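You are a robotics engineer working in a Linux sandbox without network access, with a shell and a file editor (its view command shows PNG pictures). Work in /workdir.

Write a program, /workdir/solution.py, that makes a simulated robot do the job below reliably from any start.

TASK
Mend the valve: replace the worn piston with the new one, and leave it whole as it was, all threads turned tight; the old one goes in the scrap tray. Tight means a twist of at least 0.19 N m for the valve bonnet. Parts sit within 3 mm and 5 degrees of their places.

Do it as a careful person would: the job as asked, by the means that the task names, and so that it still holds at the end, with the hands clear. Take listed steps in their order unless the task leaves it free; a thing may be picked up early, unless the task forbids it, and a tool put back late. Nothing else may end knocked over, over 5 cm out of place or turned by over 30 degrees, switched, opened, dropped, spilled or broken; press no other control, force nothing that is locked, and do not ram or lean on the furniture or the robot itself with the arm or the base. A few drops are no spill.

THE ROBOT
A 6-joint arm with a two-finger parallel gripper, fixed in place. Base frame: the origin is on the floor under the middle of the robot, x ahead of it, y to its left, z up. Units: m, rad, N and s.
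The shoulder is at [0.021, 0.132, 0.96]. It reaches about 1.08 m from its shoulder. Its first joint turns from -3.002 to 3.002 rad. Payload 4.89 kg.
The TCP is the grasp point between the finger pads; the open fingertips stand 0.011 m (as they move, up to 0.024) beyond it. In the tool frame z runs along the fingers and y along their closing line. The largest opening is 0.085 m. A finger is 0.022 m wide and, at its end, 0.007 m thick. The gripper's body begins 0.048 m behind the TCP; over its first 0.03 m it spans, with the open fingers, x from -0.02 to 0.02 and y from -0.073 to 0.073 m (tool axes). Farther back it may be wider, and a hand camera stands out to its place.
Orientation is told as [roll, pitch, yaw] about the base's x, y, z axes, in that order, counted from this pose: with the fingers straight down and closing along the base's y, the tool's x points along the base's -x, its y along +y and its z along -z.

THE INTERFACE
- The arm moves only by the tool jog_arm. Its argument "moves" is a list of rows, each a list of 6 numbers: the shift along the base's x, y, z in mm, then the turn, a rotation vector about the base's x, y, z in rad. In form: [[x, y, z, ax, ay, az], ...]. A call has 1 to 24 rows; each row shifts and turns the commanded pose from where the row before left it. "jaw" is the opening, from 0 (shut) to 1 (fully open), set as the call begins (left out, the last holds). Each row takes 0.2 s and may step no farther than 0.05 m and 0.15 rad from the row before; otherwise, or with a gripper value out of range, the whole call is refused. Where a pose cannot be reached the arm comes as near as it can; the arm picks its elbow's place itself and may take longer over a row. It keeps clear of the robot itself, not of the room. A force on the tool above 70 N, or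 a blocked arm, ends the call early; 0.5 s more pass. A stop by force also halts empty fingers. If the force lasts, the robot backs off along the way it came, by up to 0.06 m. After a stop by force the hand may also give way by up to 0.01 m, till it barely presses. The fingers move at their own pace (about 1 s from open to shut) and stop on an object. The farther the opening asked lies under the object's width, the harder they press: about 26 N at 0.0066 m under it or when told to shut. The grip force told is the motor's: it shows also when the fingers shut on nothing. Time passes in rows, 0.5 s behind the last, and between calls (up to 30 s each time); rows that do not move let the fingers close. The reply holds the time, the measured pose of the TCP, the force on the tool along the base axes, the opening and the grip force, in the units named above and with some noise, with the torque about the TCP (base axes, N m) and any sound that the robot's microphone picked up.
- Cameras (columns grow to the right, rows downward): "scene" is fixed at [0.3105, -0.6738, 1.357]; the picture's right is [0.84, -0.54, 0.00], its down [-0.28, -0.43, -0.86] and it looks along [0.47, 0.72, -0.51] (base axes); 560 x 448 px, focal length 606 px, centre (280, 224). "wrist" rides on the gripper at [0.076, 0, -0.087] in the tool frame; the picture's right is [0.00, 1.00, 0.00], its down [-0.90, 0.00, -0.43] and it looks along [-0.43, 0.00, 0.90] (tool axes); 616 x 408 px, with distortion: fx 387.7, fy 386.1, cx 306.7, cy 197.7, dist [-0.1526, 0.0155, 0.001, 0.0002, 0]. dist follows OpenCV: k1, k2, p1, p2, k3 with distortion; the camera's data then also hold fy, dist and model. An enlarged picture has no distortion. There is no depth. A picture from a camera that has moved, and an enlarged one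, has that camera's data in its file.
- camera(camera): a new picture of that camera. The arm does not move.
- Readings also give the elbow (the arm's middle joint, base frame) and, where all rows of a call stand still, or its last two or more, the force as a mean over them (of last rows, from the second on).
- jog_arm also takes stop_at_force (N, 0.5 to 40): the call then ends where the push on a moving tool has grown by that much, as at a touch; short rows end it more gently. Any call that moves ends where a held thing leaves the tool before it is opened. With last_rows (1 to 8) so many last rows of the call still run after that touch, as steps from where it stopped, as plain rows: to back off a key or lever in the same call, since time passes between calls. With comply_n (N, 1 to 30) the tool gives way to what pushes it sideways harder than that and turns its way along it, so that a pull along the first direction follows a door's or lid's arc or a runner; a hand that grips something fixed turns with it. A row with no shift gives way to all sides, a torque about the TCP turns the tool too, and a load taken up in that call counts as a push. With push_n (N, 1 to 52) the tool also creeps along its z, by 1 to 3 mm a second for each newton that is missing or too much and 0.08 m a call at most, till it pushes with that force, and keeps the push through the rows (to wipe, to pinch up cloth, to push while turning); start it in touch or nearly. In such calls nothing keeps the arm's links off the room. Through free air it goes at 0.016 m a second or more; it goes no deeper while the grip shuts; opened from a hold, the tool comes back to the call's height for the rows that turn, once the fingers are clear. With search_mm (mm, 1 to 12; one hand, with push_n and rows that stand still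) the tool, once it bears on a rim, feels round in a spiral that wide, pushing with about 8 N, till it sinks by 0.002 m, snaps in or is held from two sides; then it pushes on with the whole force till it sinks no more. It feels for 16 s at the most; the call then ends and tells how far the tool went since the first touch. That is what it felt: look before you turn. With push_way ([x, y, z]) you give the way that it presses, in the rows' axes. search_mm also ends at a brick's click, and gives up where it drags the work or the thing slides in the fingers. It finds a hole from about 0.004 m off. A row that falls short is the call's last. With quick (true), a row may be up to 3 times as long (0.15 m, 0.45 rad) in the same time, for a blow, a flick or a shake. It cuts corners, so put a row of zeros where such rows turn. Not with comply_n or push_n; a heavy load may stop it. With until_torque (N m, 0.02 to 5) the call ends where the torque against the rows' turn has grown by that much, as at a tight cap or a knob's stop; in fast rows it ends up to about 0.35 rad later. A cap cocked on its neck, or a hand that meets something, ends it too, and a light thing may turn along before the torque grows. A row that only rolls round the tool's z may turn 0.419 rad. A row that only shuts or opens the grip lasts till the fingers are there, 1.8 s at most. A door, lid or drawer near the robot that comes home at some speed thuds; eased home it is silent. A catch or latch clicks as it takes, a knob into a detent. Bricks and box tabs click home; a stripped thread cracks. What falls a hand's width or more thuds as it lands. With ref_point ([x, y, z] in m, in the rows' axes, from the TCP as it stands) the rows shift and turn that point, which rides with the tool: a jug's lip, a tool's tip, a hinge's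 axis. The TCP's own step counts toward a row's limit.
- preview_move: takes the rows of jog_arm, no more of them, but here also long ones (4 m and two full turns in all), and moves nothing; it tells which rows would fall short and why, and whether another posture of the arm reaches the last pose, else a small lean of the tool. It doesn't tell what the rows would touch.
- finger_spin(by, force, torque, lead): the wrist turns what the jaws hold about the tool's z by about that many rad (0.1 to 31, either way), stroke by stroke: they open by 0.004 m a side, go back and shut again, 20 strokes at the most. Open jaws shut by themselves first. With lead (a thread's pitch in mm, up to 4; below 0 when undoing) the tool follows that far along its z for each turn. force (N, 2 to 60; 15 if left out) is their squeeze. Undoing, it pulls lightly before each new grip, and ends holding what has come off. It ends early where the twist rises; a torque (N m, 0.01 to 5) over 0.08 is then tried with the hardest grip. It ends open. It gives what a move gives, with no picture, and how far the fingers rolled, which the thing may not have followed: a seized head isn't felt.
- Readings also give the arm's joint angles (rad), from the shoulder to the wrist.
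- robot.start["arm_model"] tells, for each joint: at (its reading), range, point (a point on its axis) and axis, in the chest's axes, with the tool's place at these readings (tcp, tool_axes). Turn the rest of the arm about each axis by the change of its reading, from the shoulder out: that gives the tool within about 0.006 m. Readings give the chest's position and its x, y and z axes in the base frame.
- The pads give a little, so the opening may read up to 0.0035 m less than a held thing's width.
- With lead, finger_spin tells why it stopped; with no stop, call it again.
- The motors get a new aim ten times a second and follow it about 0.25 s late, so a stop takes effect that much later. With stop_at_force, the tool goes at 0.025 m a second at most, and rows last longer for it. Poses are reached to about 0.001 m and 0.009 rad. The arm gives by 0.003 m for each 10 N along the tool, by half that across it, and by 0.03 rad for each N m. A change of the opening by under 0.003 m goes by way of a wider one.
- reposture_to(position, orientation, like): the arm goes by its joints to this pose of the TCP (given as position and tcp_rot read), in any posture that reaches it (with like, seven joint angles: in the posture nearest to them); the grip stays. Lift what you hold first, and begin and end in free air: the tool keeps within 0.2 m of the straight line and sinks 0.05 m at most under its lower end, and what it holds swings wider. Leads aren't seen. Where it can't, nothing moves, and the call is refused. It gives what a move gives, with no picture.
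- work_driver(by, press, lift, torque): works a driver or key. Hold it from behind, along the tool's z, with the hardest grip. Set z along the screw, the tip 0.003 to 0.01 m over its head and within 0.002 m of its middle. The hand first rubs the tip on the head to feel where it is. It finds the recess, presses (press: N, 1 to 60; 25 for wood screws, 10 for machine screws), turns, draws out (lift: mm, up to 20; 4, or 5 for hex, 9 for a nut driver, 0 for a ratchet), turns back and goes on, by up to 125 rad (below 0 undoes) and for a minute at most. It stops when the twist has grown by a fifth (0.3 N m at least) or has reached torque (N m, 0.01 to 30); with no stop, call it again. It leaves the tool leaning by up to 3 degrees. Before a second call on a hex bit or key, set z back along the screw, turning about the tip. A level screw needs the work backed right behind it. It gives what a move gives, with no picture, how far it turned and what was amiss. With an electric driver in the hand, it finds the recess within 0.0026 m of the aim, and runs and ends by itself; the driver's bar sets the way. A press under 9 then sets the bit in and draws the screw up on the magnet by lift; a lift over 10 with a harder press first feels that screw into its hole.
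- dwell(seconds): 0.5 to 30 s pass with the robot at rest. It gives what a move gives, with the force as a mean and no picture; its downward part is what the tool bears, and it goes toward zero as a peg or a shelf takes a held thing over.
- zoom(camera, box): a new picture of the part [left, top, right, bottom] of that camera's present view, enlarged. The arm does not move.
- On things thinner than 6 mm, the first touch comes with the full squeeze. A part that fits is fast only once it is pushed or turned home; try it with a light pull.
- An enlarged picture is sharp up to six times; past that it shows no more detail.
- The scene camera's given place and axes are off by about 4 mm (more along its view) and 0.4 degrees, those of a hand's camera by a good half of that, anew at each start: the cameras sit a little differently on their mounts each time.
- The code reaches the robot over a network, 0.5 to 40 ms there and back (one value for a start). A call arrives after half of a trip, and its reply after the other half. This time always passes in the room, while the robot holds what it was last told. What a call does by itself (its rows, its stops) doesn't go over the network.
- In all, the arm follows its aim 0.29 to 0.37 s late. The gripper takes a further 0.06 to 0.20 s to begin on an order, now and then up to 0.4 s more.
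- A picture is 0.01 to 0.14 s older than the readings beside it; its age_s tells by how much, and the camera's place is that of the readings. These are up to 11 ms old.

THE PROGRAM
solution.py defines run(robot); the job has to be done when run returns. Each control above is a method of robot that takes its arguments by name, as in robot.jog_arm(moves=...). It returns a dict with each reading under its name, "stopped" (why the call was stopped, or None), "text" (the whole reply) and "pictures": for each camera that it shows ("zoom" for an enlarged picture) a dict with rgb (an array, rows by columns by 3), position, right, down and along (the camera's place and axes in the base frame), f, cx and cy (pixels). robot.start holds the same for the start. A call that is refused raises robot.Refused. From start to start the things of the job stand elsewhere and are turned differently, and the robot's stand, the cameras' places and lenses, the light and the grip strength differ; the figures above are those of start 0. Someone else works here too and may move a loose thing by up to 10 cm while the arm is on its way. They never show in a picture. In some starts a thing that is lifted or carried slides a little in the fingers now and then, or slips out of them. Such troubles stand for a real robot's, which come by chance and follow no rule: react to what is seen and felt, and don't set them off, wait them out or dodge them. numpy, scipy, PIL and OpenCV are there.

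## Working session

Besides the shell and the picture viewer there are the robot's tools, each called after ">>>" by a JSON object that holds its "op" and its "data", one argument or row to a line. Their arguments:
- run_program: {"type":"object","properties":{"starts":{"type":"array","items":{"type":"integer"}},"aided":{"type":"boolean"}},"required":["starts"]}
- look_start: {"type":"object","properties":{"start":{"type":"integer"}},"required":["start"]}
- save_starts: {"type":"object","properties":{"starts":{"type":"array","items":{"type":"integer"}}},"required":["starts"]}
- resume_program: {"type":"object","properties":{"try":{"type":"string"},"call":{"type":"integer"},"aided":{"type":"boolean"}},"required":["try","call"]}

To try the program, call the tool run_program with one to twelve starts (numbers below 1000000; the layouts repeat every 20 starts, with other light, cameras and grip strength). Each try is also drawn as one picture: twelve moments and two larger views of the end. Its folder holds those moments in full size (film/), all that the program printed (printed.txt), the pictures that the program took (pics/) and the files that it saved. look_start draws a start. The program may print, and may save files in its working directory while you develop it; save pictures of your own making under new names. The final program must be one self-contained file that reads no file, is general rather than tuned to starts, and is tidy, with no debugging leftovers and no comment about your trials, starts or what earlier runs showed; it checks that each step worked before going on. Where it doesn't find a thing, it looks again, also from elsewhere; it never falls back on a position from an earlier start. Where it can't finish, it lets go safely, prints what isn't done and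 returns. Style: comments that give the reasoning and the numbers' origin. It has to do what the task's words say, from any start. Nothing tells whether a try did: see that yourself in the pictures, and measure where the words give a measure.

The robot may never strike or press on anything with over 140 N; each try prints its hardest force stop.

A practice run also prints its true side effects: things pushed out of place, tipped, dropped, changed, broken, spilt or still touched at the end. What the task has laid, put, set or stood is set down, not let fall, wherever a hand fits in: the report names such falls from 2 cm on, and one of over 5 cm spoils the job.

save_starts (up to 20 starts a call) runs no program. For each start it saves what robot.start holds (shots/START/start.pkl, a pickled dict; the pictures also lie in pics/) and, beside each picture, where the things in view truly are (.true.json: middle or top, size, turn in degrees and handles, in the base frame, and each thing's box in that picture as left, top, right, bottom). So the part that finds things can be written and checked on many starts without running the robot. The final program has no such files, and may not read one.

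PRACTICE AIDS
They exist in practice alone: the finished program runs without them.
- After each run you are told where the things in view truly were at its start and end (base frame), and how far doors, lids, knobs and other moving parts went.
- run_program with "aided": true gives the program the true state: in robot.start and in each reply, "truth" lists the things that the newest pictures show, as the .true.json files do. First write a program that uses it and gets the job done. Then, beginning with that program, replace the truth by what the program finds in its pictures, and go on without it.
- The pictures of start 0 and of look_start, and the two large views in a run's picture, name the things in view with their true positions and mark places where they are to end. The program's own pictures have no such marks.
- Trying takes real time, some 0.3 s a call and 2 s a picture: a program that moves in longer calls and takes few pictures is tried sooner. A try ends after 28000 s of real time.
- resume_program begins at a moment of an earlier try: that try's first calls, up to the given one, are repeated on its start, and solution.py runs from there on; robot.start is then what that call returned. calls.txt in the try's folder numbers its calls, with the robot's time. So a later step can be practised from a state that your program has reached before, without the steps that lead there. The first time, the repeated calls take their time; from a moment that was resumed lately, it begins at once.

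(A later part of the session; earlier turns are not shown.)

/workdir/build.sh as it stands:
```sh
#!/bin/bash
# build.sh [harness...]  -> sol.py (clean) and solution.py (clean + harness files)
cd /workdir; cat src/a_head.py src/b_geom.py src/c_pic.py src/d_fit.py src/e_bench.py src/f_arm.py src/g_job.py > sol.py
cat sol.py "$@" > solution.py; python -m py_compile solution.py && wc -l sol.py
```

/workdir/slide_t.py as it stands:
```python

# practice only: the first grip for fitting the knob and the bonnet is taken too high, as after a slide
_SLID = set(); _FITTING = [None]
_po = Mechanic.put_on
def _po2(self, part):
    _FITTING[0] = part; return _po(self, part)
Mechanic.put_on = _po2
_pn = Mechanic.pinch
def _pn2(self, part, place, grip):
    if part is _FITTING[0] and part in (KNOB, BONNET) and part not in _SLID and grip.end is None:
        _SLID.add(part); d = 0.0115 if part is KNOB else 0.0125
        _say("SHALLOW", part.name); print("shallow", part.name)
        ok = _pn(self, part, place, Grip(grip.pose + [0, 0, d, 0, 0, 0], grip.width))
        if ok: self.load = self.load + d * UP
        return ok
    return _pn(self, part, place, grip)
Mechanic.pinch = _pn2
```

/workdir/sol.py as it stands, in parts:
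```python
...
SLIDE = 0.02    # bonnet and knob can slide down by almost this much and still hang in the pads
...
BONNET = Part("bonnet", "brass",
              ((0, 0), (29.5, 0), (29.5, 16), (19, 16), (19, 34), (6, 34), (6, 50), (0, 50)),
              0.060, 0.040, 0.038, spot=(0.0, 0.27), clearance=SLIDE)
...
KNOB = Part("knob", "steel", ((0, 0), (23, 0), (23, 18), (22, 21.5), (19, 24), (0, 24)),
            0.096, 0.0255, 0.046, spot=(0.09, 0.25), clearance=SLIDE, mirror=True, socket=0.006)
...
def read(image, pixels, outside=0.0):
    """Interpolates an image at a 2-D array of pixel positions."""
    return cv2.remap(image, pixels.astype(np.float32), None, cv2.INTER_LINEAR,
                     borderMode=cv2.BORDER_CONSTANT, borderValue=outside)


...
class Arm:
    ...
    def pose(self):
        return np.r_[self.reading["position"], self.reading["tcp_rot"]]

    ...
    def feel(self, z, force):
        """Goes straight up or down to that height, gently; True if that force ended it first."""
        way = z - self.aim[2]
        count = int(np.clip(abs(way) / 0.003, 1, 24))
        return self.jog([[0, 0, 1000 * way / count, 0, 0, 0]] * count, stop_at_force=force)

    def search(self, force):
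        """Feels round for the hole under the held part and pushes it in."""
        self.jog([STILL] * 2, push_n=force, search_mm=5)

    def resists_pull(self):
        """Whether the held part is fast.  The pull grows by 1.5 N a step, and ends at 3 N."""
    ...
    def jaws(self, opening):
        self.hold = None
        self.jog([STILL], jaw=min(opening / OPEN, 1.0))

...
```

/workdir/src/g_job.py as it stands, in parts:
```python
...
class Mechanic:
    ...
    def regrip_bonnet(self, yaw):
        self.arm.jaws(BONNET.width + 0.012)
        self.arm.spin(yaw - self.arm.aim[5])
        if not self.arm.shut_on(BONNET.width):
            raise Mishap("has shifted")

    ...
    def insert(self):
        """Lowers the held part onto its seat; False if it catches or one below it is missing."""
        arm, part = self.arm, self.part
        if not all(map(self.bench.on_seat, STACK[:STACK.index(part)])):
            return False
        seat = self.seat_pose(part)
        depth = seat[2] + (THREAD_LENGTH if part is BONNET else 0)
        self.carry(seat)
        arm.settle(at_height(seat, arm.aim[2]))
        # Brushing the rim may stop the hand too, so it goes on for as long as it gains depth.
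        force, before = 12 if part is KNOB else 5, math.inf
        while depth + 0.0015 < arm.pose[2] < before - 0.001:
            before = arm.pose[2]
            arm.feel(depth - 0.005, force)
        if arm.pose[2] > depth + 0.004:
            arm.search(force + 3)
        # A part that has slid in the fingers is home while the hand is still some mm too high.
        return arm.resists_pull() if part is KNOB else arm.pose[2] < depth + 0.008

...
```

```bash
cd /workdir && for s in 413 419 408 409 412 415; do echo "=== $s"; grep -A24 "SHALLOW knob" runs/049_start$s/exp.txt | tail -n +7 | grep -v "pic \|fit \|examine\|> find" | cut -c1-170; done
```

```text
=== 413
  > insert 
    < carry [ 0.7402 -0.0501  0.8619  0.      0.      0.    ] = None | t968.1 p[ 0.7399 -0.0502  0.8953  0.      0.007   0.032 ] o0.0462 F[-0.2, -1.0, 0.0] Tz0.0
    HELD knob [ -0.8   0.2 -11.8] tilt 1
      !! ['heard: snap'] | t971.9 p[ 0.7409 -0.0503  0.873   0.002  -0.003   0.007 ] o0.0462 F[0.0, 0.5, 1.1] Tz0.01
    < feel 0.8569 12 = True | t971.9 p[ 0.7409 -0.0503  0.873   0.002  -0.003   0.007 ] o0.0462 F[0.0, 0.5, 1.1] Tz0.01
    < feel 0.8569 12 = True | t973.2 p[ 0.7409 -0.0504  0.873   0.002  -0.002   0.007 ] o0.0462 F[0.8, 4.4, 1.7] Tz0.0
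      !! ['the tool went since the first touch: [0.0002, 0.0002, -0.0001]', 'stopped in row 2: it sank and bears again, or is held from two sides; the commanded pose is n
    < search 15 = None | t979.6 p[ 0.7412 -0.0503  0.8728 -0.002   0.005   0.003 ] o0.0462 F[-1.1, 1.4, 1.8] Tz0.01
    < resists_pull  = True | t990.6 p[ 0.7412 -0.0502  0.8729 -0.004   0.007   0.004 ] o0.0462 F[-0.5, -0.3, 0.2] Tz-0.02
  < insert = True | t990.6 p[ 0.7412 -0.0502  0.8729 -0.004   0.007   0.004 ] o0.0462 F[-0.5, -0.3, 0.2] Tz-0.02
  > is_seated knob
    < feel 0.8783 5 = True | t1000.1 p[ 0.7402 -0.0494  0.8836 -0.001  -0.006   0.003 ] o0.0001 F[0.6, 0.2, 0.1] Tz-0.03
  < is_seated = True | t1002.0 p[ 0.7388 -0.0494  0.9135 -0.001  -0.006   0.003 ] o0.0001 F[0.0, 0.8, 0.7] Tz0.04
> scrap 
    spot (array([ 0.785 , -0.32  , -1.5708]), np.float32(0.82338756))
  < find_tray  = None | t1004.7 p[ 0.7682 -0.3197  0.96    0.      0.002  -0.004 ] o0.085 F[0.2, 0.4, 0.0] Tz-0.02
=== 419
  > insert 
    < carry [ 0.8903 -0.1001  0.8623  0.      0.      0.    ] = None | t574.9 p[ 0.8901 -0.0996  0.8956  0.      0.005   0.013 ] o0.0462 F[-0.9, -0.9, -0.5] Tz0.01
    HELD knob [ -1.   -0.4 -13.1] tilt 1
      !! ['heard: snap'] | t580.4 p[ 0.8913 -0.1002  0.8743  0.009  -0.002   0.005 ] o0.0462 F[0.8, 2.3, 0.5] Tz0.02
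    < feel 0.8573 12 = True | t580.4 p[ 0.8913 -0.1002  0.8743  0.009  -0.002   0.005 ] o0.0462 F[0.8, 2.3, 0.5] Tz0.02
    < feel 0.8573 12 = True | t581.7 p[ 0.8913 -0.1001  0.8743  0.005  -0.002   0.005 ] o0.0462 F[0.8, 2.0, 0.0] Tz-0.03
      !! ['the tool went since the first touch: [0.0002, 0.0001, 0.0]', 'stopped in row 2: it sank and bears again, or is held from two sides; the commanded pose is now t
    < search 15 = None | t587.6 p[ 0.8915 -0.1001  0.8743  0.005   0.009   0.012 ] o0.0462 F[1.0, 0.0, 1.0] Tz0.02
    < resists_pull  = True | t594.9 p[ 0.8915 -0.1001  0.8743  0.005   0.009   0.012 ] o0.0462 F[-0.6, -0.4, -0.5] Tz-0.01
  < insert = True | t594.9 p[ 0.8915 -0.1001  0.8743  0.005   0.009   0.012 ] o0.0462 F[-0.6, -0.4, -0.5] Tz-0.01
  > is_seated knob
    < feel 0.8787 5 = True | t603.6 p[ 0.8912 -0.1011  0.8836  0.002   0.      0.002 ] o0.0001 F[-0.5, 0.0, 0.5] Tz0.03
  < is_seated = True | t605.5 p[ 0.8909 -0.1009  0.9135  0.002   0.      0.002 ] o0.0001 F[0.3, 0.4, 0.5] Tz0.01
> scrap 
    spot (array([ 0.83  , -0.345 , -0.9948]), np.float32(0.8739373))
  < find_tray  = None | t608.4 p[ 0.8125 -0.3451  0.9594  0.     -0.002   0.004 ] o0.0851 F[0.9, 0.6, -0.2] Tz0.01
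=== 408
  > insert 
    < carry [0.7406 0.     0.862  0.     0.     0.    ] = None | t610.3 p[ 0.7426 -0.0005  0.8957 -0.002   0.     -0.007 ] o0.0462 F[-0.1, -0.1, -1.1] Tz0.02
    HELD knob [ -1.6  -0.5 -13.2] tilt 0
      !! ['heard: snap'] | t614.0 p[ 0.741  -0.      0.8745  0.002  -0.002  -0.005 ] o0.0462 F[0.7, 0.9, 0.9] Tz0.06
    < feel 0.8570 12 = True | t614.0 p[ 0.741  -0.      0.8745  0.002  -0.002  -0.005 ] o0.0462 F[0.7, 0.9, 0.9] Tz0.06
    < feel 0.8570 12 = True | t615.2 p[ 0.741  -0.      0.8745  0.002  -0.002  -0.005 ] o0.0462 F[0.1, -0.4, 0.7] Tz0.08
      !! ['the tool went since the first touch: [0.0006, 0.0, -0.0002]', 'stopped in row 2: it sank and bears again, or is held from two sides; the commanded pose is now 
    < search 15 = None | t629.3 p[ 0.7417 -0.0002  0.8744  0.      0.026  -0.04  ] o0.0462 F[0.7, -0.2, -0.6] Tz-0.05
    < resists_pull  = True | t636.7 p[ 0.7417 -0.0002  0.8744  0.      0.026  -0.04  ] o0.0462 F[-0.9, 0.1, -0.6] Tz-0.06
  < insert = True | t636.7 p[ 0.7417 -0.0002  0.8744  0.      0.026  -0.04  ] o0.0462 F[-0.9, 0.1, -0.6] Tz-0.06
  > is_seated knob
    < feel 0.8784 5 = True | t644.6 p[ 0.7408  0.0001  0.8838 -0.002   0.002   0.002 ] o0.0 F[0.0, 0.5, 1.3] Tz-0.01
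  < is_seated = True | t646.5 p[ 0.7401  0.0005  0.9133 -0.002   0.002   0.002 ] o0.0 F[-0.6, 0.2, 1.0] Tz-0.01
> scrap 
    spot (array([ 0.77  , -0.31  ,  1.5184]), np.float32(0.9229668))
  < find_tray  = None | t649.4 p[ 0.7529 -0.31    0.9583  0.002   0.      0.004 ] o0.0852 F[-0.3, 0.3, 0.6] Tz-0.01
=== 409
  > insert 
    < carry [ 0.8405 -0.0502  0.8621  0.      0.      0.    ] = None | t570.0 p[ 0.8415 -0.0506  0.8959  0.002   0.002  -0.011 ] o0.0459 F[0.0, 0.1, -0.2] Tz0.0
    HELD knob [ -1.5   0.6 -12.4] tilt 1
      !! ['heard: snap'] | t573.7 p[ 0.8413 -0.0499  0.8738 -0.007  -0.005   0.    ] o0.0459 F[0.6, 0.4, 0.5] Tz-0.01
    < feel 0.8571 12 = True | t573.7 p[ 0.8413 -0.0499  0.8738 -0.007  -0.005   0.    ] o0.0459 F[0.6, 0.4, 0.5] Tz-0.01
    < feel 0.8571 12 = True | t575.0 p[ 0.8412 -0.0499  0.8738 -0.005  -0.008   0.    ] o0.0459 F[0.0, 0.3, 1.5] Tz-0.02
      !! ['the tool went since the first touch: [0.0013, 0.0002, -0.0018]'] | t592.3 p[ 0.8425 -0.0497  0.8717 -0.005   0.018   0.021 ] o0.0459 F[-13.3, -6.0, 8.6] Tz0.01
    < search 15 = None | t592.3 p[ 0.8425 -0.0497  0.8717 -0.005   0.018   0.021 ] o0.0459 F[-13.3, -6.0, 8.6] Tz0.01
    < resists_pull  = False | t612.8 p[ 0.8428 -0.0497  0.8716 -0.007   0.017   0.023 ] o0.0459 F[-16.5, -7.9, 8.4] Tz-0.05
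  < insert = False | t612.8 p[ 0.8428 -0.0497  0.8716 -0.007   0.017   0.023 ] o0.0459 F[-16.5, -7.9, 8.4] Tz-0.05
  > lay_out 
    < free_spot [0.7505 0.1998] (0,0,0) 0.0700 0.0230 = [0.75   0.2    0.7661 0.     0.     0.    ] | t612.8 p[ 0.8428 -0.0497  0.8716 -0.007   0.017   0.023 ] o0.0459 F[
      !! ['heard: pop'] | t614.4 p[ 0.8465 -0.0451  0.8925  0.      0.004   0.026 ] o0.0459 F[-0.3, 0.4, -0.9] Tz-0.02
    < carry [0.75   0.2    0.7661 0.     0.     0.    ] = None | t621.7 p[ 0.7546  0.2034  0.7842  0.007  -0.012   0.002 ] o0.0459 F[-0.2, -0.6, -0.2] Tz0.02
    HELD knob [ -2.8   0.5 -10.7] tilt 3
    > set_down 
      < feel 0.7461 3 = True | t623.0 p[ 0.7544  0.2035  0.7761  0.007  -0.01    0.002 ] o0.0459 F[0.4, 0.1, -0.7] Tz-0.04
=== 412
  > insert 
    < carry [0.7403 0.0999 0.8624 0.     0.     0.    ] = None | t808.6 p[ 0.7421  0.0986  0.8967  0.002  -0.002   0.012 ] o0.046 F[-0.1, -0.4, -0.2] Tz0.01
    HELD knob [ -1.1   0.4 -13.2] tilt 0
      !! ['heard: snap'] | t812.1 p[ 0.7409  0.0999  0.8743  0.002  -0.004   0.003 ] o0.046 F[1.9, 0.1, 0.5] Tz0.01
    < feel 0.8574 12 = True | t812.1 p[ 0.7409  0.0999  0.8743  0.002  -0.004   0.003 ] o0.046 F[1.9, 0.1, 0.5] Tz0.01
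    < feel 0.8574 12 = True | t813.4 p[ 0.7409  0.0999  0.8743  0.002  -0.004   0.003 ] o0.046 F[-0.1, 0.1, 0.6] Tz-0.03
      !! ['the tool went since the first touch: [-0.0003, 0.0, 0.0]', 'stopped in row 2: it sank and bears again, or is held from two sides; the commanded pose is now the
    < search 15 = None | t818.5 p[ 0.7407  0.0999  0.8742  0.002  -0.016   0.    ] o0.046 F[0.7, 0.5, 1.0] Tz-0.06
    < resists_pull  = True | t827.3 p[ 0.7407  0.0999  0.8743  0.002  -0.016   0.    ] o0.046 F[-0.9, 0.4, -3.1] Tz-0.05
  < insert = True | t827.3 p[ 0.7407  0.0999  0.8743  0.002  -0.016   0.    ] o0.046 F[-0.9, 0.4, -3.1] Tz-0.05
  > is_seated knob
    < feel 0.8788 5 = True | t836.3 p[ 0.7404  0.0994  0.8836  0.     -0.002   0.    ] o0.0 F[0.5, 0.4, 0.8] Tz0.02
  < is_seated = True | t838.1 p[ 0.7399  0.0995  0.9128  0.     -0.002   0.    ] o0.0 F[-0.1, 0.0, 0.6] Tz-0.01
> scrap 
    spot (array([ 0.775 , -0.2   ,  1.2043]), np.float32(0.9103967))
  < find_tray  = None | t840.8 p[ 0.7549 -0.2019  0.9593  0.002   0.      0.003 ] o0.0852 F[-0.8, 0.8, 0.6] Tz0.0
=== 415
  > insert 
      !! ['stopped in row 20: the held thing left the tool; the commanded pose is now the measured one'] | t706.9 p[ 0.8842  0.0973  0.7904 -0.003   0.004   0.009 ] o0.0 
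    X carry [0.79   0.0497 0.8622 0.     0.     0.    ] Mishap('slipped') | t706.9 p[ 0.8842  0.0973  0.7904 -0.003   0.004   0.009 ] o0.0 F[1.2, -0.2, -1.2] Tz0.01
  X insert Mishap('slipped') | t706.9 p[ 0.8842  0.0973  0.7904 -0.003   0.004   0.009 ] o0.0 F[1.2, -0.2, -1.2] Tz0.01
  > recover slipped
  > take_off knob
    > fetch knob
          TRUE knob err mm [-0.  -0.2  0.7] tilt 0 yaw -92.0
      < find = P([0.879  0.1288 0.7527] tilt 0 head 0) | t728.9 p[ 0.8793  0.1772  0.9062  0.005  -0.302  -1.569 ] o0.0847 F[0.4, -0.5, 0.1] Tz-0.01
      > pinch knob P([0.879  0.1288 0.7527] tilt 0 head 0) G([0.879 0.129 0.766 0.    0.    0.   ] w0.046 end None c0.0)
```

```bash
cd /workdir && python - <<'E'
def sub(f,a,b):
    s=open(f).read(); assert s.count(a)==1,(f,a,s.count(a)); open(f,'w').write(s.replace(a,b))
j='src/g_job.py'
sub(j,'''        if arm.pose[2] > depth + 0.004:
            arm.search(force + 3)
        # A part that has slid in the fingers is home while the hand is still some mm too high.
        return arm.resists_pull() if part is KNOB else arm.pose[2] < depth + 0.008''',
'''        # A part that has slid in the fingers is home while the hand is still too high.
        if part is KNOB and arm.resists_pull():
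            return True
        if part is BONNET and 0.008 < arm.pose[2] - depth < SLIDE:
            arm.jaws(BONNET.width + 0.012)
            arm.feel(depth, force)      # its shoulder stops the fingers if it is not home after all
            self.regrip_bonnet(0.0)
        if arm.pose[2] > depth + 0.004:
            arm.search(force + 3)
        return arm.resists_pull() if part is KNOB else arm.pose[2] < depth + 0.008''')
E
sed -i 's/d = 0.0115 if part is KNOB else 0.0125/d = 0.0115/' slide_t.py
./build.sh harness.py slide_t.py; awk 'length>100' sol.py; grep -n -A27 "def insert" sol.py
```

```text
1601 sol.py
1510:    def insert(self):
1511-        """Lowers the held part onto its seat; False if it catches or one below it is missing."""
1512-        arm, part = self.arm, self.part
1513-        if not all(map(self.bench.on_seat, STACK[:STACK.index(part)])):
1514-            return False
1515-        seat = self.seat_pose(part)
1516-        depth = seat[2] + (THREAD_LENGTH if part is BONNET else 0)
1517-        self.carry(seat)
1518-        arm.settle(at_height(seat, arm.aim[2]))
1519-        # Brushing the rim may stop the hand too, so it goes on for as long as it gains depth.
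1520-        force, before = 12 if part is KNOB else 5, math.inf
1521-        while depth + 0.0015 < arm.pose[2] < before - 0.001:
1522-            before = arm.pose[2]
1523-            arm.feel(depth - 0.005, force)
1524-        # A part that has slid in the fingers is home while the hand is still too high.
1525-        if part is KNOB and arm.resists_pull():
1526-            return True
1527-        if part is BONNET and 0.008 < arm.pose[2] - depth < SLIDE:
1528-            arm.jaws(BONNET.width + 0.012)
1529-            arm.feel(depth, force)      # its shoulder stops the fingers if it is not home after all
1530-            self.regrip_bonnet(0.0)
1531-        if arm.pose[2] > depth + 0.004:
1532-            arm.search(force + 3)
1533-        return arm.resists_pull() if part is KNOB else arm.pose[2] < depth + 0.008
1534-
1535-    def is_seated(self, part):
1536-        """Presses on the part's top with the fingertips, and checks the height of the touch."""
1537-        arm = self.arm
```

>>> {"op": "run_program", "data": {
  "starts": [413,419,408,409,412,416],
  "aided": true
}}

```text
start 413: the program ran to its end; ended at 949 s after 496 calls; force stops 0; side effects: none; picture: runs/050_start413/film.png
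truly, at the start (base frame, m): new piston middle [0.69, -0.22, 0.771], turned -83.0 degrees; chrome rose middle [0.74, -0.05, 0.821], turned -90.0 degrees; push knob middle [0.74, -0.05, 0.848], turned -90.0 degrees; scrap top [0.79, -0.32, 0.744], turned -90.0 degrees
truly, at the end (base frame, m): chrome rose middle [0.74, -0.05, 0.821], turned -90.0 degrees; push knob middle [0.74, -0.05, 0.848], turned -90.0 degrees; worn piston middle [0.785, -0.298, 0.775], turned -87.0 degrees; scrap top [0.79, -0.32, 0.744], turned -90.0 degrees
the worn piston slipped
shallow bonnet
shallow knob
The valve is mended.
robot time 949.1 real 792 pics 102

start 419: the program ran to its end; ended at 564 s after 328 calls; force stops 0; side effects: none; picture: runs/050_start419/film.png
truly, at the start (base frame, m): new piston middle [0.72, -0.186, 0.771], turned -8.0 degrees; chrome rose middle [0.89, -0.1, 0.821], turned -90.0 degrees; push knob middle [0.89, -0.1, 0.848], turned -90.0 degrees; scrap top [0.829, -0.344, 0.744], turned -58.0 degrees
truly, at the end (base frame, m): chrome rose middle [0.89, -0.1, 0.821], turned -86.0 degrees; push knob middle [0.89, -0.1, 0.848], turned -89.0 degrees; worn piston middle [0.809, -0.325, 0.775], turned -89.0 degrees; scrap top [0.829, -0.344, 0.744], turned -58.0 degrees
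shallow bonnet
shallow knob
The valve is mended.
robot time 563.5 real 566 pics 47

start 408: the program ran to its end; ended at 568 s after 331 calls; force stops 0; side effects: none; picture: runs/050_start408/film.png
truly, at the start (base frame, m): new piston middle [0.674, -0.188, 0.771], turned 99.0 degrees; chrome rose middle [0.74, 0.0, 0.821], turned -90.0 degrees; push knob middle [0.74, 0.0, 0.848], turned -90.0 degrees; scrap top [0.772, -0.311, 0.744], turned -93.0 degrees; scrap tray middle [0.772, -0.311, 0.757], turned -93.0 degrees
truly, at the end (base frame, m): chrome rose middle [0.74, 0.0, 0.821], turned -90.0 degrees; push knob middle [0.74, 0.0, 0.848], turned -90.0 degrees; worn piston middle [0.764, -0.278, 0.775], turned -90.0 degrees; scrap top [0.772, -0.311, 0.744], turned -93.0 degrees; scrap tray middle [0.772, -0.311, 0.757], turned -93.0 degrees
shallow bonnet
shallow knob
The valve is mended.
robot time 568.4 real 565 pics 44

start 409: the program ran to its end; ended at 571 s after 342 calls; force stops 0; side effects: none; picture: runs/050_start409/film.png
truly, at the start (base frame, m): new piston middle [0.659, -0.201, 0.771], turned -56.0 degrees; chrome rose middle [0.84, -0.05, 0.821], turned -90.0 degrees; push knob middle [0.84, -0.05, 0.848], turned -90.0 degrees; scrap top [0.854, -0.364, 0.744], turned -79.0 degrees
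truly, at the end (base frame, m): chrome rose middle [0.84, -0.05, 0.821], turned -89.0 degrees; push knob middle [0.84, -0.05, 0.848], turned -90.0 degrees; worn piston middle [0.841, -0.339, 0.775], turned -90.0 degrees; scrap top [0.854, -0.364, 0.744], turned -79.0 degrees
shallow bonnet
shallow knob
The valve is mended.
robot time 571.3 real 536 pics 44

start 412: the program ran to its end; ended at 530 s after 320 calls; force stops 0; side effects: none; picture: runs/050_start412/film.png
truly, at the start (base frame, m): new piston middle [0.654, -0.058, 0.771], turned 160.0 degrees; chrome rose middle [0.74, 0.1, 0.821], turned -90.0 degrees; push knob middle [0.74, 0.1, 0.848], turned -90.0 degrees; scrap top [0.777, -0.202, 0.744], turned -110.0 degrees
truly, at the end (base frame, m): chrome rose middle [0.74, 0.099, 0.821], turned -90.0 degrees; push knob middle [0.74, 0.1, 0.848], turned -90.0 degrees; worn piston middle [0.76, -0.215, 0.775], turned -90.0 degrees; scrap top [0.777, -0.202, 0.744], turned -110.0 degrees
shallow bonnet
shallow knob
The valve is mended.
robot time 529.9 real 525 pics 42

start 416: the program ran to its end; ended at 558 s after 324 calls; force stops 0; side effects: none; picture: runs/050_start416/film.png
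truly, at the start (base frame, m): new piston middle [0.776, -0.386, 0.771], turned -107.0 degrees; chrome rose middle [0.84, -0.05, 0.821], turned -90.0 degrees; push knob middle [0.84, -0.05, 0.848], turned -90.0 degrees; scrap top [0.906, -0.296, 0.744], turned -69.0 degrees
truly, at the end (base frame, m): chrome rose middle [0.84, -0.051, 0.821], turned -90.0 degrees; push knob middle [0.84, -0.05, 0.848], turned -90.0 degrees; worn piston middle [0.889, -0.267, 0.775], turned -89.0 degrees; scrap top [0.906, -0.296, 0.744], turned -69.0 degrees
shallow bonnet
shallow knob
The valve is mended.
robot time 558.3 real 554 pics 44
```

```bash
cd /workdir && for s in 413 419 408 409 412 416; do echo "=== $s"; f=runs/050_start$s/exp.txt; sed -n '/SHALLOW bonnet/,/put_on rose/p' $f | grep "HELD\|< feel\|search\|insert =\|twist\|screw_tight =\|is_seated =\|Mishap" | cut -c1-110 | tail -n +3; sed -n '/SHALLOW knob/,$p' $f | grep "HELD\|search\|insert =\|resists\|is_seated =\|Mishap" | cut -c1-90; done
```

```text
=== 413
    HELD bonnet [ -0.1   0.3 -12.4] tilt 1
    < feel 0.8416 5 = True | t761.1 p[ 0.7403 -0.0499  0.8589 -0.003  -0.005   0.004 ] o0.0378 F[0.6, 0.2, -2.
    < feel 0.8416 5 = True | t762.1 p[ 0.7403 -0.0499  0.8589 -0.003  -0.007   0.004 ] o0.0378 F[0.4, 0.8, -2.
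    < feel 0.8466 5 = False | t765.0 p[ 0.7394 -0.0506  0.8464 -0.003  -0.007   0.004 ] o0.0499 F[0.3, 0.4, 0.
  < insert = True | t768.1 p[ 0.7393 -0.05    0.8468 -0.002  -0.007  -0.024 ] o0.0375 F[-0.5, 3.5, 0.6] Tz0.0
    < twist  = -0.0033 | t770.8 p[ 0.7393 -0.05    0.8468 -0.002  -0.007  -0.024 ] o0.0375 F[0.6, 3.3, 1.5] Tz
    < twist  = 0.1167 | t813.2 p[ 0.7398 -0.0499  0.8405 -0.002  -0.007   2.032 ] o0.0376 F[-0.3, -0.7, 0.1] T
    < twist  = 0.1767 | t816.8 p[ 0.7397 -0.0498  0.8405  0.     -0.007   1.955 ] o0.0376 F[0.2, 0.5, 0.1] Tz0
    < twist  = 0.2167 | t820.5 p[ 0.7397 -0.0498  0.8405  0.     -0.007   1.878 ] o0.0376 F[0.4, 0.1, 0.8] Tz0
    < twist  = 0.2133 | t824.1 p[ 0.7398 -0.0497  0.8405  0.     -0.007   1.791 ] o0.0376 F[0.6, -0.1, -0.2] T
    < twist  = 0.2767 | t827.7 p[ 0.7398 -0.0497  0.8405  0.     -0.007   1.719 ] o0.0376 F[0.0, -0.7, 0.7] Tz
    < twist  = 0.2967 | t831.4 p[ 0.7398 -0.0497  0.8404  0.     -0.007   1.637 ] o0.0376 F[0.5, 0.7, 0.4] Tz0
    < twist  = 0.3167 | t835.0 p[ 0.7398 -0.0496  0.8404  0.     -0.007   1.554 ] o0.0376 F[-0.8, -0.8, -0.4] 
  < screw_tight = True | t835.0 p[ 0.7398 -0.0496  0.8404  0.     -0.007   1.554 ] o0.0376 F[-0.8, -0.8, -0.4]
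    < feel 0.8685 5 = True | t845.4 p[ 0.7407 -0.0503  0.8742 -0.003   0.002  -0.004 ] o0.0 F[-0.1, 0.1, 0.9] 
  < is_seated = True | t847.3 p[ 0.7402 -0.05    0.9036 -0.003   0.002  -0.004 ] o0.0 F[0.2, -0.2, -0.3] Tz0.0
    HELD knob [ -0.5  -0.3 -12.2] tilt 0
    < resists_pull  = True | t928.8 p[ 0.7406 -0.05    0.8735 -0.002   0.     -0.003 ] o0.
  < insert = True | t928.8 p[ 0.7406 -0.05    0.8735 -0.002   0.     -0.003 ] o0.0459 F[1.
  < is_seated = True | t938.4 p[ 0.7383 -0.0507  0.9144 -0.002   0.     -0.003 ] o0.0 F[-0
=== 419
    < feel 0.7835 25 = False | t384.0 p[ 0.9338  0.0928  0.7818  0.002  -0.005   0.005 ] o0.0374 F[-0.4, 0.3, 
    HELD bonnet [ 0.   0.1 -0.9] tilt 0
    < feel 0.8418 5 = True | t394.7 p[ 0.8901 -0.1     0.8467  0.004   0.005  -0.004 ] o0.0374 F[-1.0, 0.1, -1
  < insert = True | t394.7 p[ 0.8901 -0.1     0.8467  0.004   0.005  -0.004 ] o0.0374 F[-1.0, 0.1, -1.9] Tz-0.
    < twist  = -0.0133 | t397.3 p[ 0.8901 -0.1     0.8467  0.006   0.005  -0.002 ] o0.0374 F[-1.3, 0.4, -2.6] 
    < twist  = 0.2533 | t442.3 p[ 0.8903 -0.1008  0.8406 -0.005  -0.003   2.03  ] o0.0375 F[-0.4, 0.4, 0.3] Tz
    < twist  = 0.2900 | t445.7 p[ 0.8904 -0.1007  0.8406 -0.005  -0.002   1.95  ] o0.0375 F[-0.5, 0.2, 0.1] Tz
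    < twist  = 0.3400 | t449.2 p[ 0.8903 -0.1006  0.8406 -0.004  -0.001   1.873 ] o0.0375 F[-0.6, 1.3, 0.0] Tz
  < screw_tight = True | t449.2 p[ 0.8903 -0.1006  0.8406 -0.004  -0.001   1.873 ] o0.0375 F[-0.6, 1.3, 0.0] T
    < feel 0.8687 5 = True | t459.9 p[ 0.8901 -0.0993  0.874   0.     -0.004   0.    ] o0.0 F[0.8, 0.1, 0.7] T
  < is_seated = True | t461.8 p[ 0.8903 -0.0989  0.9036  0.     -0.004   0.    ] o0.0 F[-0.4, -0.1, 0.2] Tz-0.
    HELD knob [ -0.9  -0.2 -12.5] tilt 0
    < resists_pull  = True | t542.4 p[ 0.8909 -0.1     0.8741  0.     -0.009   0.003 ] o0.
  < insert = True | t542.4 p[ 0.8909 -0.1     0.8741  0.     -0.009   0.003 ] o0.0461 F[3.
  < is_seated = True | t554.1 p[ 0.8911 -0.1013  0.9134 -0.005   0.002  -0.004 ] o0.0 F[-0
=== 408
    HELD bonnet [  0.7  -0.3 -11.8] tilt 0
    < feel 0.8415 5 = True | t387.9 p[ 0.7398 -0.0001  0.8583  0.     -0.002   0.002 ] o0.0376 F[-1.9, -2.3, -
    < feel 0.8415 5 = True | t388.9 p[ 0.7398 -0.0001  0.8583  0.     -0.002   0.002 ] o0.0376 F[-2.4, -1.7, 1
    < feel 0.8465 5 = False | t391.9 p[ 0.7408  0.0004  0.847   0.     -0.002   0.002 ] o0.0509 F[-0.5, -0.8, 
  < insert = True | t395.9 p[0.7407 0.     0.8472 0.     0.     0.002 ] o0.0374 F[-2.9, -2.2, 1.1] Tz0.0
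    < twist  = -0.0067 | t398.5 p[0.7407 0.     0.8472 0.     0.     0.002 ] o0.0374 F[-1.5, -3.2, 0.7] Tz-0.0
    < twist  = 0.1533 | t442.2 p[0.7401 0.0001 0.8412 0.002  0.     2.042 ] o0.0375 F[-3.3, 1.5, 0.6] Tz0.15
    < twist  = 0.2067 | t445.8 p[0.7401 0.0001 0.8412 0.002  0.     1.962 ] o0.0375 F[-3.7, 0.9, 0.7] Tz0.18
    < twist  = 0.2367 | t449.4 p[ 0.7401  0.0001  0.8412  0.002  -0.002   1.887 ] o0.0375 F[-2.8, 2.1, -0.4] T
    < twist  = 0.3300 | t452.9 p[ 0.7402  0.0001  0.8411  0.003  -0.002   1.805 ] o0.0375 F[-3.2, 1.4, 0.1] Tz
  < screw_tight = True | t452.9 p[ 0.7402  0.0001  0.8411  0.003  -0.002   1.805 ] o0.0375 F[-3.2, 1.4, 0.1] T
    < feel 0.8684 5 = True | t465.4 p[ 0.7409 -0.0007  0.8741  0.002  -0.002   0.    ] o0.0001 F[-0.1, -0.5, 1
  < is_seated = True | t467.3 p[ 0.7407 -0.0006  0.904   0.002  -0.002   0.    ] o0.0001 F[0.4, -0.1, 0.2] Tz0
    HELD knob [ -1.5  -0.1 -13.2] tilt 0
    < resists_pull  = True | t547.1 p[ 0.7411 -0.0001  0.874   0.     -0.002  -0.004 ] o0.
  < insert = True | t547.1 p[ 0.7411 -0.0001  0.874   0.     -0.002  -0.004 ] o0.0459 F[2.
  < is_seated = True | t559.1 p[ 0.7407  0.      0.9141  0.     -0.002   0.001 ] o0.0001 F
=== 409
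    HELD bonnet [ -0.5   0.5 -12. ] tilt 0
    < feel 0.8415 5 = True | t399.8 p[ 0.8406 -0.0499  0.8584  0.      0.004   0.004 ] o0.0378 F[-3.0, -1.0, -
    < feel 0.8415 5 = True | t400.8 p[ 0.8405 -0.0499  0.8584  0.      0.002   0.004 ] o0.0378 F[-3.7, -1.4, 0
    < feel 0.8465 5 = False | t404.1 p[ 0.8415 -0.0495  0.8461  0.      0.002   0.004 ] o0.0498 F[0.0, 0.4, 0.
  < insert = True | t407.9 p[ 0.841  -0.05    0.8466  0.002  -0.003   0.004 ] o0.0376 F[-0.1, -0.1, 0.6] Tz0.0
    < twist  = -0.0200 | t410.5 p[ 0.841  -0.05    0.8466  0.002  -0.003   0.004 ] o0.0376 F[-0.2, 0.3, 0.2] T
    < twist  = 0.3833 | t453.9 p[ 0.8402 -0.0503  0.8407  0.002  -0.005   2.034 ] o0.0369 F[-0.7, -0.8, 0.0] T
  < screw_tight = True | t453.9 p[ 0.8402 -0.0503  0.8407  0.002  -0.005   2.034 ] o0.0369 F[-0.7, -0.8, 0.0] 
    < feel 0.8684 5 = True | t467.8 p[ 0.8407 -0.0504  0.874   0.009   0.      0.    ] o0.0 F[-1.1, -0.2, 0.5]
  < is_seated = True | t469.6 p[ 0.8402 -0.0499  0.9038  0.009   0.      0.    ] o0.0 F[-0.7, -0.2, 0.5] Tz-0.
    HELD knob [ -0.8   0.  -12.6] tilt 0
    < resists_pull  = True | t550.5 p[ 0.841  -0.05    0.8738  0.002   0.     -0.002 ] o0.
  < insert = True | t550.5 p[ 0.841  -0.05    0.8738  0.002   0.     -0.002 ] o0.0459 F[-2
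  < is_seated = True | t561.5 p[ 0.8397 -0.05    0.9134 -0.006  -0.004  -0.002 ] o0.0001 F
=== 412
    HELD bonnet [ -0.4  -0.6 -11.8] tilt 0
    < feel 0.8419 5 = True | t366.8 p[ 0.7396  0.1001  0.8585 -0.007  -0.005   0.    ] o0.038 F[0.9, -0.6, -2.
    < feel 0.8419 5 = True | t367.9 p[ 0.7396  0.1001  0.8585 -0.007  -0.003   0.    ] o0.038 F[0.1, -1.1, -2.
    < feel 0.8469 5 = False | t370.3 p[ 0.7394  0.1013  0.847   0.     -0.009   0.    ] o0.0499 F[0.3, 0.5, -0
  < insert = True | t373.8 p[ 0.7395  0.1001  0.8475 -0.004  -0.011  -0.002 ] o0.0376 F[-1.0, -3.2, 1.4] Tz0.0
    < twist  = 0.0167 | t376.2 p[ 0.7395  0.1001  0.8475 -0.004  -0.011  -0.002 ] o0.0376 F[-0.4, -4.3, 2.6] T
    < twist  = 0.4067 | t416.9 p[ 0.7396  0.1004  0.8405  0.002  -0.005   2.054 ] o0.0373 F[-0.1, -0.7, -0.1] 
  < screw_tight = True | t416.9 p[ 0.7396  0.1004  0.8405  0.002  -0.005   2.054 ] o0.0373 F[-0.1, -0.7, -0.1]
    < feel 0.8688 5 = True | t429.2 p[0.7418 0.1001 0.8739 0.005  0.002  0.002 ] o0.0 F[0.8, 0.0, 0.1] Tz-0.02
  < is_seated = True | t431.0 p[0.7421 0.1008 0.9037 0.007  0.002  0.002 ] o0.0 F[-0.3, -0.9, -1.0] Tz-0.01
    HELD knob [ -1.3  -0.3 -12.3] tilt 0
    < resists_pull  = True | t508.7 p[ 0.7412  0.0998  0.8742  0.004  -0.007   0.005 ] o0.
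  < insert = True | t508.7 p[ 0.7412  0.0998  0.8742  0.004  -0.007   0.005 ] o0.0461 F[5.
  < is_seated = True | t519.3 p[ 0.7398  0.0995  0.9134 -0.003  -0.002  -0.002 ] o0.0 F[-0
=== 416
    HELD bonnet [  0.3  -0.5 -12.3] tilt 0
    < feel 0.8414 5 = True | t387.6 p[ 0.8394 -0.0502  0.8589 -0.003   0.002   0.    ] o0.0382 F[0.5, -0.5, -2
    < feel 0.8414 5 = True | t388.6 p[ 0.8394 -0.0502  0.8589 -0.003   0.002   0.    ] o0.0382 F[0.2, 0.4, 0.4
    < feel 0.8464 5 = False | t391.3 p[ 0.8404 -0.0493  0.8471  0.002  -0.003   0.    ] o0.0499 F[0.7, -0.5, 0
  < insert = True | t394.3 p[ 0.8403 -0.05    0.8472 -0.002  -0.004   0.    ] o0.0376 F[0.5, -4.2, 1.0] Tz0.04
    < twist  = 0.0067 | t396.9 p[ 0.8403 -0.05    0.8472 -0.002  -0.004   0.    ] o0.0376 F[-0.1, -3.5, 0.3] T
    < twist  = 0.3233 | t438.8 p[ 0.8398 -0.0498  0.8411  0.     -0.002   2.082 ] o0.0376 F[-0.7, -0.1, -0.6] 
    < twist  = 0.3333 | t442.2 p[ 0.8398 -0.0498  0.8411  0.     -0.002   2.005 ] o0.0376 F[0.0, 0.0, -0.8] Tz
  < screw_tight = True | t442.2 p[ 0.8398 -0.0498  0.8411  0.     -0.002   2.005 ] o0.0376 F[0.0, 0.0, -0.8] T
    < feel 0.8683 5 = True | t453.1 p[ 0.8401 -0.0499  0.8739  0.003   0.002   0.007 ] o0.0001 F[0.6, 0.0, 0.9
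  < is_seated = True | t454.9 p[ 0.8403 -0.0497  0.9038  0.003   0.002   0.007 ] o0.0001 F[0.3, 0.2, -0.3] Tz0
    HELD knob [ -0.8   0.1 -12.9] tilt 0
    < resists_pull  = True | t537.2 p[ 0.8406 -0.0502  0.8739 -0.004   0.002  -0.002 ] o0.
  < insert = True | t537.2 p[ 0.8406 -0.0502  0.8739 -0.004   0.002  -0.002 ] o0.0459 F[-3
  < is_seated = True | t548.5 p[ 0.8393 -0.05    0.9128  0.002   0.007   0.    ] o0.0 F[-0
```

```bash
cd /workdir && sed -n '/^> scrap/,/put_on new/p' runs/050_start413/exp.txt | grep -v "  pic \|spot (" | cut -c1-190 | head -110; echo; grep -A16 "SHALLOW bonnet" runs/050_start419/exp.txt | cut -c1-170
```

```text
> scrap 
  < find_tray  = None | t226.1 p[ 0.7753 -0.3179  0.9593  0.     -0.002   0.005 ] o0.0854 F[0.5, 0.2, -0.3] Tz0.03
  > fetch worn piston
    > pinch worn piston P([ 0.7402 -0.0501  0.7976] tilt 0 head 0) G([ 0.74  -0.05   0.838  0.     0.     0.   ] w0.016 end None c0.0)
      < feel 0.8376 8 = False | t232.8 p[ 0.741  -0.0509  0.8385  0.002  -0.002  -0.003 ] o0.0404 F[1.0, -0.3, 0.3] Tz-0.02
      < shut_on 0.0160 0.0030 = True | t235.2 p[ 0.74   -0.0503  0.8376 -0.005   0.004  -0.004 ] o0.0159 F[0.2, -0.1, 0.0] Tz-0.01
    < pinch = True | t235.2 p[ 0.74   -0.0503  0.8376 -0.005   0.004  -0.004 ] o0.0159 F[0.2, -0.1, 0.0] Tz-0.01
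      !! ['stopped in row 15: the held thing left the tool; the commanded pose is now the measured one'] | t239.4 p[ 0.7395 -0.0498  0.8855 -0.005   0.004  -0.004 ] o0.0 F[0.1, -0.6, -0.2] T
    X feel 0.8847 25 Mishap('slipped') | t239.4 p[ 0.7395 -0.0498  0.8855 -0.005   0.004  -0.004 ] o0.0 F[0.1, -0.6, -0.2] Tz0.0
  X fetch Mishap('slipped') | t239.4 p[ 0.7395 -0.0498  0.8855 -0.005   0.004  -0.004 ] o0.0 F[0.1, -0.6, -0.2] Tz0.0
  > recover slipped
  < find_tray  = None | t259.2 p[ 0.7733 -0.3193  0.9588  0.002   0.     -0.002 ] o0.0853 F[0.6, -0.1, 0.3] Tz0.01
  > find worn piston
    > examine worn piston [ 0.7395 -0.0498]
      fit worn piston 1 up P([ 0.7477 -0.0499  0.778 ] tilt 0 head 0) q 0.82
      fit worn piston 4 any P([ 0.7469 -0.0496  0.7858] tilt 163 head 6) q 0.27
    < examine = (None,0.0000) | t271.7 p[ 0.7136 -0.0016  0.8965  0.003  -0.447  -0.798 ] o0.0853 F[0.3, 0.8, -0.4] Tz-0.01
    > examine worn piston [ 0.95 -0.15]
    < examine = (None,0.0000) | t288.3 p[ 0.9292 -0.1448  0.9715  0.002   0.      2.5   ] o0.0853 F[0.5, 0.6, -0.1] Tz-0.02
    > examine worn piston [ 0.915 -0.16 ]
    < examine = (None,0.0000) | t313.0 p[ 0.9147 -0.1599  0.9488  0.     -0.002   2.494 ] o0.0853 F[0.6, 0.2, -0.7] Tz-0.01
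    > examine worn piston [ 0.945 -0.18 ]
    < examine = (None,0.0000) | t323.9 p[ 0.9228 -0.1765  0.9684  0.001   0.      2.493 ] o0.0853 F[0.9, -0.4, 0.2] Tz-0.02
    > examine worn piston [ 0.945 -0.135]
    < examine = (None,0.0000) | t339.8 p[ 0.9303 -0.1321  0.9702  0.004   0.002   2.487 ] o0.0853 F[-0.4, -0.1, -0.2] Tz-0.02
    > examine worn piston [ 0.965 -0.135]
    < examine = (None,0.0000) | t355.6 p[ 0.9304 -0.1309  0.9695  0.      0.002   2.49  ] o0.0853 F[0.3, -0.2, 1.0] Tz0.0
    > examine worn piston [ 0.95 -0.27]
    < examine = (None,0.0000) | t357.7 p[ 0.9084 -0.2583  0.9485  0.      0.002   2.49  ] o0.0853 F[-0.2, -0.1, 0.0] Tz-0.03
    > examine worn piston [ 0.945 -0.105]
    < examine = (None,0.0000) | t380.1 p[ 0.9356 -0.105   0.9628  0.005   0.002   2.49  ] o0.0853 F[0.6, 1.1, -0.6] Tz0.01
    > examine worn piston [ 0.7402 -0.0501]
      fit worn piston 1 up P([ 0.7481 -0.0505  0.778 ] tilt 0 head 0) q 0.84
      fit worn piston 4 any P([ 0.7472 -0.0496  0.786 ] tilt 162 head 6) q 0.27
    < examine = (None,0.0000) | t410.0 p[ 0.7126 -0.0037  0.8947  0.005  -0.447  -0.812 ] o0.0853 F[-1.0, -0.2, -0.2] Tz0.0
  < find = P([ 0.7402 -0.0501  0.7976] tilt 0 head 0) | t410.0 p[ 0.7126 -0.0037  0.8947  0.005  -0.447  -0.812 ] o0.0853 F[-1.0, -0.2, -0.2] Tz0.0
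  > fetch worn piston
    > find worn piston
      > examine worn piston [ 0.7402 -0.0501]
        fit worn piston 1 up P([ 0.748  -0.0506  0.778 ] tilt 0 head 0) q 0.85
        fit worn piston 4 any P([ 0.7474 -0.0509  0.7858] tilt 162 head -3) q 0.27
      < examine = (None,0.0000) | t427.9 p[ 0.7129 -0.0023  0.8945  0.008  -0.447  -0.815 ] o0.0853 F[1.0, -0.4, -1.6] Tz0.0
      > examine worn piston [ 0.95 -0.15]
      < examine = (None,0.0000) | t444.7 p[ 0.9285 -0.1478  0.9708  0.003   0.      2.484 ] o0.0853 F[-0.2, 0.8, -0.6] Tz-0.03
      > examine worn piston [ 0.915 -0.16 ]
      < examine = (None,0.0000) | t469.4 p[ 0.9141 -0.1615  0.9482  0.004   0.      2.478 ] o0.0853 F[-0.1, -0.1, -0.2] Tz-0.02
      > examine worn piston [ 0.945 -0.135]
      < examine = (None,0.0000) | t485.3 p[ 0.9294 -0.1339  0.9686  0.      0.      2.477 ] o0.0853 F[-1.0, 0.4, -0.1] Tz-0.03
      > examine worn piston [ 0.945 -0.185]
      < examine = (None,0.0000) | t496.2 p[ 0.9215 -0.1825  0.9657  0.002  -0.002   2.477 ] o0.0853 F[-0.6, 0.1, -0.5] Tz0.01
      > examine worn piston [ 0.965 -0.135]
      < examine = (None,0.0000) | t506.7 p[ 0.9297 -0.1326  0.97    0.004  -0.002   2.471 ] o0.0853 F[0.5, 0.2, 0.2] Tz0.0
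      > examine worn piston [ 0.95 -0.27]
      < examine = (None,0.0000) | t508.8 p[ 0.9079 -0.2608  0.9484  0.     -0.003   2.48  ] o0.0853 F[0.1, 0.9, 0.0] Tz0.05
      > examine worn piston [ 0.945 -0.105]
      < examine = (None,0.0000) | t529.0 p[ 0.9356 -0.1075  0.9618 -0.004  -0.002   2.473 ] o0.0853 F[-0.5, 0.4, -0.7] Tz0.0
      > examine worn piston [ 0.7402 -0.0501]
        fit worn piston 1 up P([ 0.7483 -0.0505  0.778 ] tilt 0 head 0) q 0.86
        fit worn piston 4 any P([ 0.7471 -0.0502  0.7857] tilt 163 head 2) q 0.33
      < examine = (None,0.0000) | t568.0 p[ 0.7125 -0.0055  0.8961  0.017  -0.449  -0.829 ] o0.0853 F[0.5, -0.4, 0.7] Tz-0.01
    < find = P([ 0.7402 -0.0501  0.7976] tilt 0 head 0) | t568.0 p[ 0.7125 -0.0055  0.8961  0.017  -0.449  -0.829 ] o0.0853 F[0.5, -0.4, 0.7] Tz-0.01
    > pinch worn piston P([ 0.7402 -0.0501  0.7976] tilt 0 head 0) G([ 0.74  -0.05   0.838  0.     0.     0.   ] w0.016 end None c0.0)
      < feel 0.8376 8 = False | t582.0 p[ 0.7409 -0.0498  0.8378  0.      0.003   0.    ] o0.0397 F[0.3, 0.2, 1.3] Tz0.02
      < shut_on 0.0160 0.0030 = True | t586.3 p[ 0.7394 -0.0501  0.8369 -0.007  -0.003   0.    ] o0.0162 F[0.6, -0.7, -0.3] Tz-0.01
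    < pinch = True | t586.3 p[ 0.7394 -0.0501  0.8369 -0.007  -0.003   0.    ] o0.0162 F[0.6, -0.7, -0.3] Tz-0.01
    < feel 0.8847 25 = False | t590.0 p[ 0.7394 -0.0494  0.8857 -0.005  -0.003   0.    ] o0.0162 F[0.0, 0.2, -0.7] Tz-0.05
  > lay_in_tray 
    < carry [ 0.785 -0.295  0.     0.     0.     0.   ] = None | t596.3 p[ 0.7833 -0.2981  0.8607  0.      0.003  -0.026 ] o0.0162 F[0.6, -0.7, -1.1] Tz0.0
    HELD worn piston [-0.2  0.1  0.3] tilt 0
    > set_down 
      < feel 0.7916 3 = True | t600.4 p[ 0.7849 -0.2979  0.8151  0.      0.002  -0.026 ] o0.0162 F[0.6, 0.1, 0.0] Tz-0.01
  < find_tray  = None | t616.1 p[ 0.7711 -0.3226  0.958   0.      0.003  -0.026 ] o0.0846 F[-0.8, 0.0, 0.4] Tz-0.01
  > find worn piston
    > examine worn piston [ 0.7849 -0.2979]
      fit worn piston 1 up P([ 0.7852 -0.2975  0.7756] tilt 0 head 0) q 0.88
      fit worn piston 4 any P([ 0.7851 -0.2973  0.7744] tilt 2 head 167) q 0.82
    < examine = (P([ 0.7852 -0.2975  0.7756] tilt 0 head 0),0.8176) | t631.1 p[ 0.7891 -0.2578  0.9045  0.011  -0.302  -1.597 ] o0.0846 F[-0.5, -0.1, -0.4] Tz0.02
      TRUE worn piston err mm [0.2 0.5 0.6] tilt 0 yaw -87.0
  < find = P([ 0.7852 -0.2975  0.7756] tilt 0 head 0) | t631.1 p[ 0.7891 -0.2578  0.9045  0.011  -0.302  -1.597 ] o0.0846 F[-0.5, -0.1, -0.4] Tz0.02
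> put_on new piston
> scrap 
  < find_tray  = None | t941.1 p[ 0.7726 -0.3207  0.9594  0.002   0.     -0.002 ] o0.0851 F[0.2, -0.1, -0.2] Tz0.0
  > find worn piston
    > examine worn piston [ 0.7852 -0.2975]
      fit worn piston 1 up P([ 0.7848 -0.2974  0.7756] tilt 0 head 0) q 0.88
    < examine = (P([ 0.7848 -0.2974  0.7756] tilt 0 head 0),0.8754) | t943.1 p[ 0.7835 -0.2976  0.9118  0.002   0.     -0.002 ] o0.0851 F[0.3, 0.3, -0.2] Tz0.0
      TRUE worn piston err mm [-0.2  0.6  0.6] tilt 0 yaw -87.0
  < find = P([ 0.7848 -0.2974  0.7756] tilt 0 head 0) | t943.1 p[ 0.7835 -0.2976  0.9118  0.002   0.     -0.002 ] o0.0851 F[0.3, 0.3, -0.2] Tz0.0
> withdraw 

    SHALLOW bonnet
    > pinch bonnet P([0.8902 0.1698 0.7658] tilt 0 head 0) G([0.89  0.17  0.792 0.    0.    0.   ] w0.038 end None c0.0)
      < feel 0.7923 8 = False | t334.8 p[ 0.8893  0.1697  0.793   0.002  -0.002  -0.004 ] o0.0623 F[-0.3, -0.2, 0.4] Tz-0.01
      < shut_on 0.0380 0.0030 = False | t339.0 p[ 0.8903  0.1694  0.7928 -0.005   0.009   0.    ] o0.0 F[-0.9, 0.2, 0.1] Tz-0.04
    < pinch = False | t343.4 p[ 0.8902  0.1695  0.8514 -0.005   0.009   0.    ] o0.0628 F[-0.1, 0.7, -0.5] Tz0.01
    > find bonnet
      > examine bonnet [0.8902 0.1698]
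        pic 35 [ 0.8875  0.1692  0.9123  0.002  -0.002   0.    ]
      < examine = (None,0.0000) | t344.9 p[ 0.8875  0.1692  0.9123  0.002  -0.002   0.    ] o0.0854 F[-0.2, -0.4, 0.4] Tz0.0
      pic 36 [ 0.826   0.1698  1.1007  0.002  -0.002   0.    ]
      > examine bonnet [0.93  0.095]
        pic 37 [0.929  0.0935 0.9112 0.002  0.     0.    ]
        fit bonnet 1 up P([0.9338 0.0933 0.7658] tilt 0 head 0) q 0.94
        pic 38 [ 0.9301  0.0491  0.9047  0.002  -0.304   1.569 ]
        pic 39 [ 0.8837  0.095   0.9045  0.005  -0.298   0.002 ]
        pic 40 [ 0.9302  0.1419  0.9051  0.002  -0.302  -1.569 ]
        fit bonnet 4 any P([0.9341 0.0932 0.7649] tilt 0 head 166) q 0.92
```

```bash
cd /workdir && ./build.sh && cmp sol.py solution.py && rm -rf src_bak5 && cp -r src src_bak5 && awk 'length>100' solution.py; grep -n -i "truth\|open(\|pickle" solution.py; diff final_044.py solution.py
```

```text
1601 sol.py
57a58
>     clearance: float = 0.012    # it is carried this far over everything, so a slip is a short fall
70a72
> SLIDE = 0.02    # bonnet and knob can slide down by almost this much and still hang in the pads
78c80
<               0.060, 0.040, 0.038, spot=(0.0, 0.27))
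---
>               0.060, 0.040, 0.038, spot=(0.0, 0.27), clearance=SLIDE)
83c85
<             0.096, 0.0255, 0.046, spot=(0.09, 0.25), mirror=True, socket=0.006)
---
>             0.096, 0.0255, 0.046, spot=(0.09, 0.25), clearance=SLIDE, mirror=True, socket=0.006)
967d968
< CLEARANCE = 0.012           # a carried part passes this far over everything
1033c1034
<         poses[:, 2] = (floors - 2 * np.maximum(apart - 0.015, 0)).max(axis=1) + CLEARANCE
---
>         poses[:, 2] = (floors - 2 * np.maximum(apart - 0.015, 0)).max(axis=1) + self.part.clearance
1522a1524,1530
>         # A part that has slid in the fingers is home while the hand is still too high.
>         if part is KNOB and arm.resists_pull():
>             return True
>         if part is BONNET and 0.008 < arm.pose[2] - depth < SLIDE:
>             arm.jaws(BONNET.width + 0.012)
>             arm.feel(depth, force)      # its shoulder stops the fingers if it is not home after all
>             self.regrip_bonnet(0.0)
1525,1526c1533
<         # A part that has slid in the fingers is home while the hand is still some mm too high.
<         return arm.pose[2] < depth + 0.008 and (part is not KNOB or arm.resists_pull())
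---
>         return arm.resists_pull() if part is KNOB else arm.pose[2] < depth + 0.008
```

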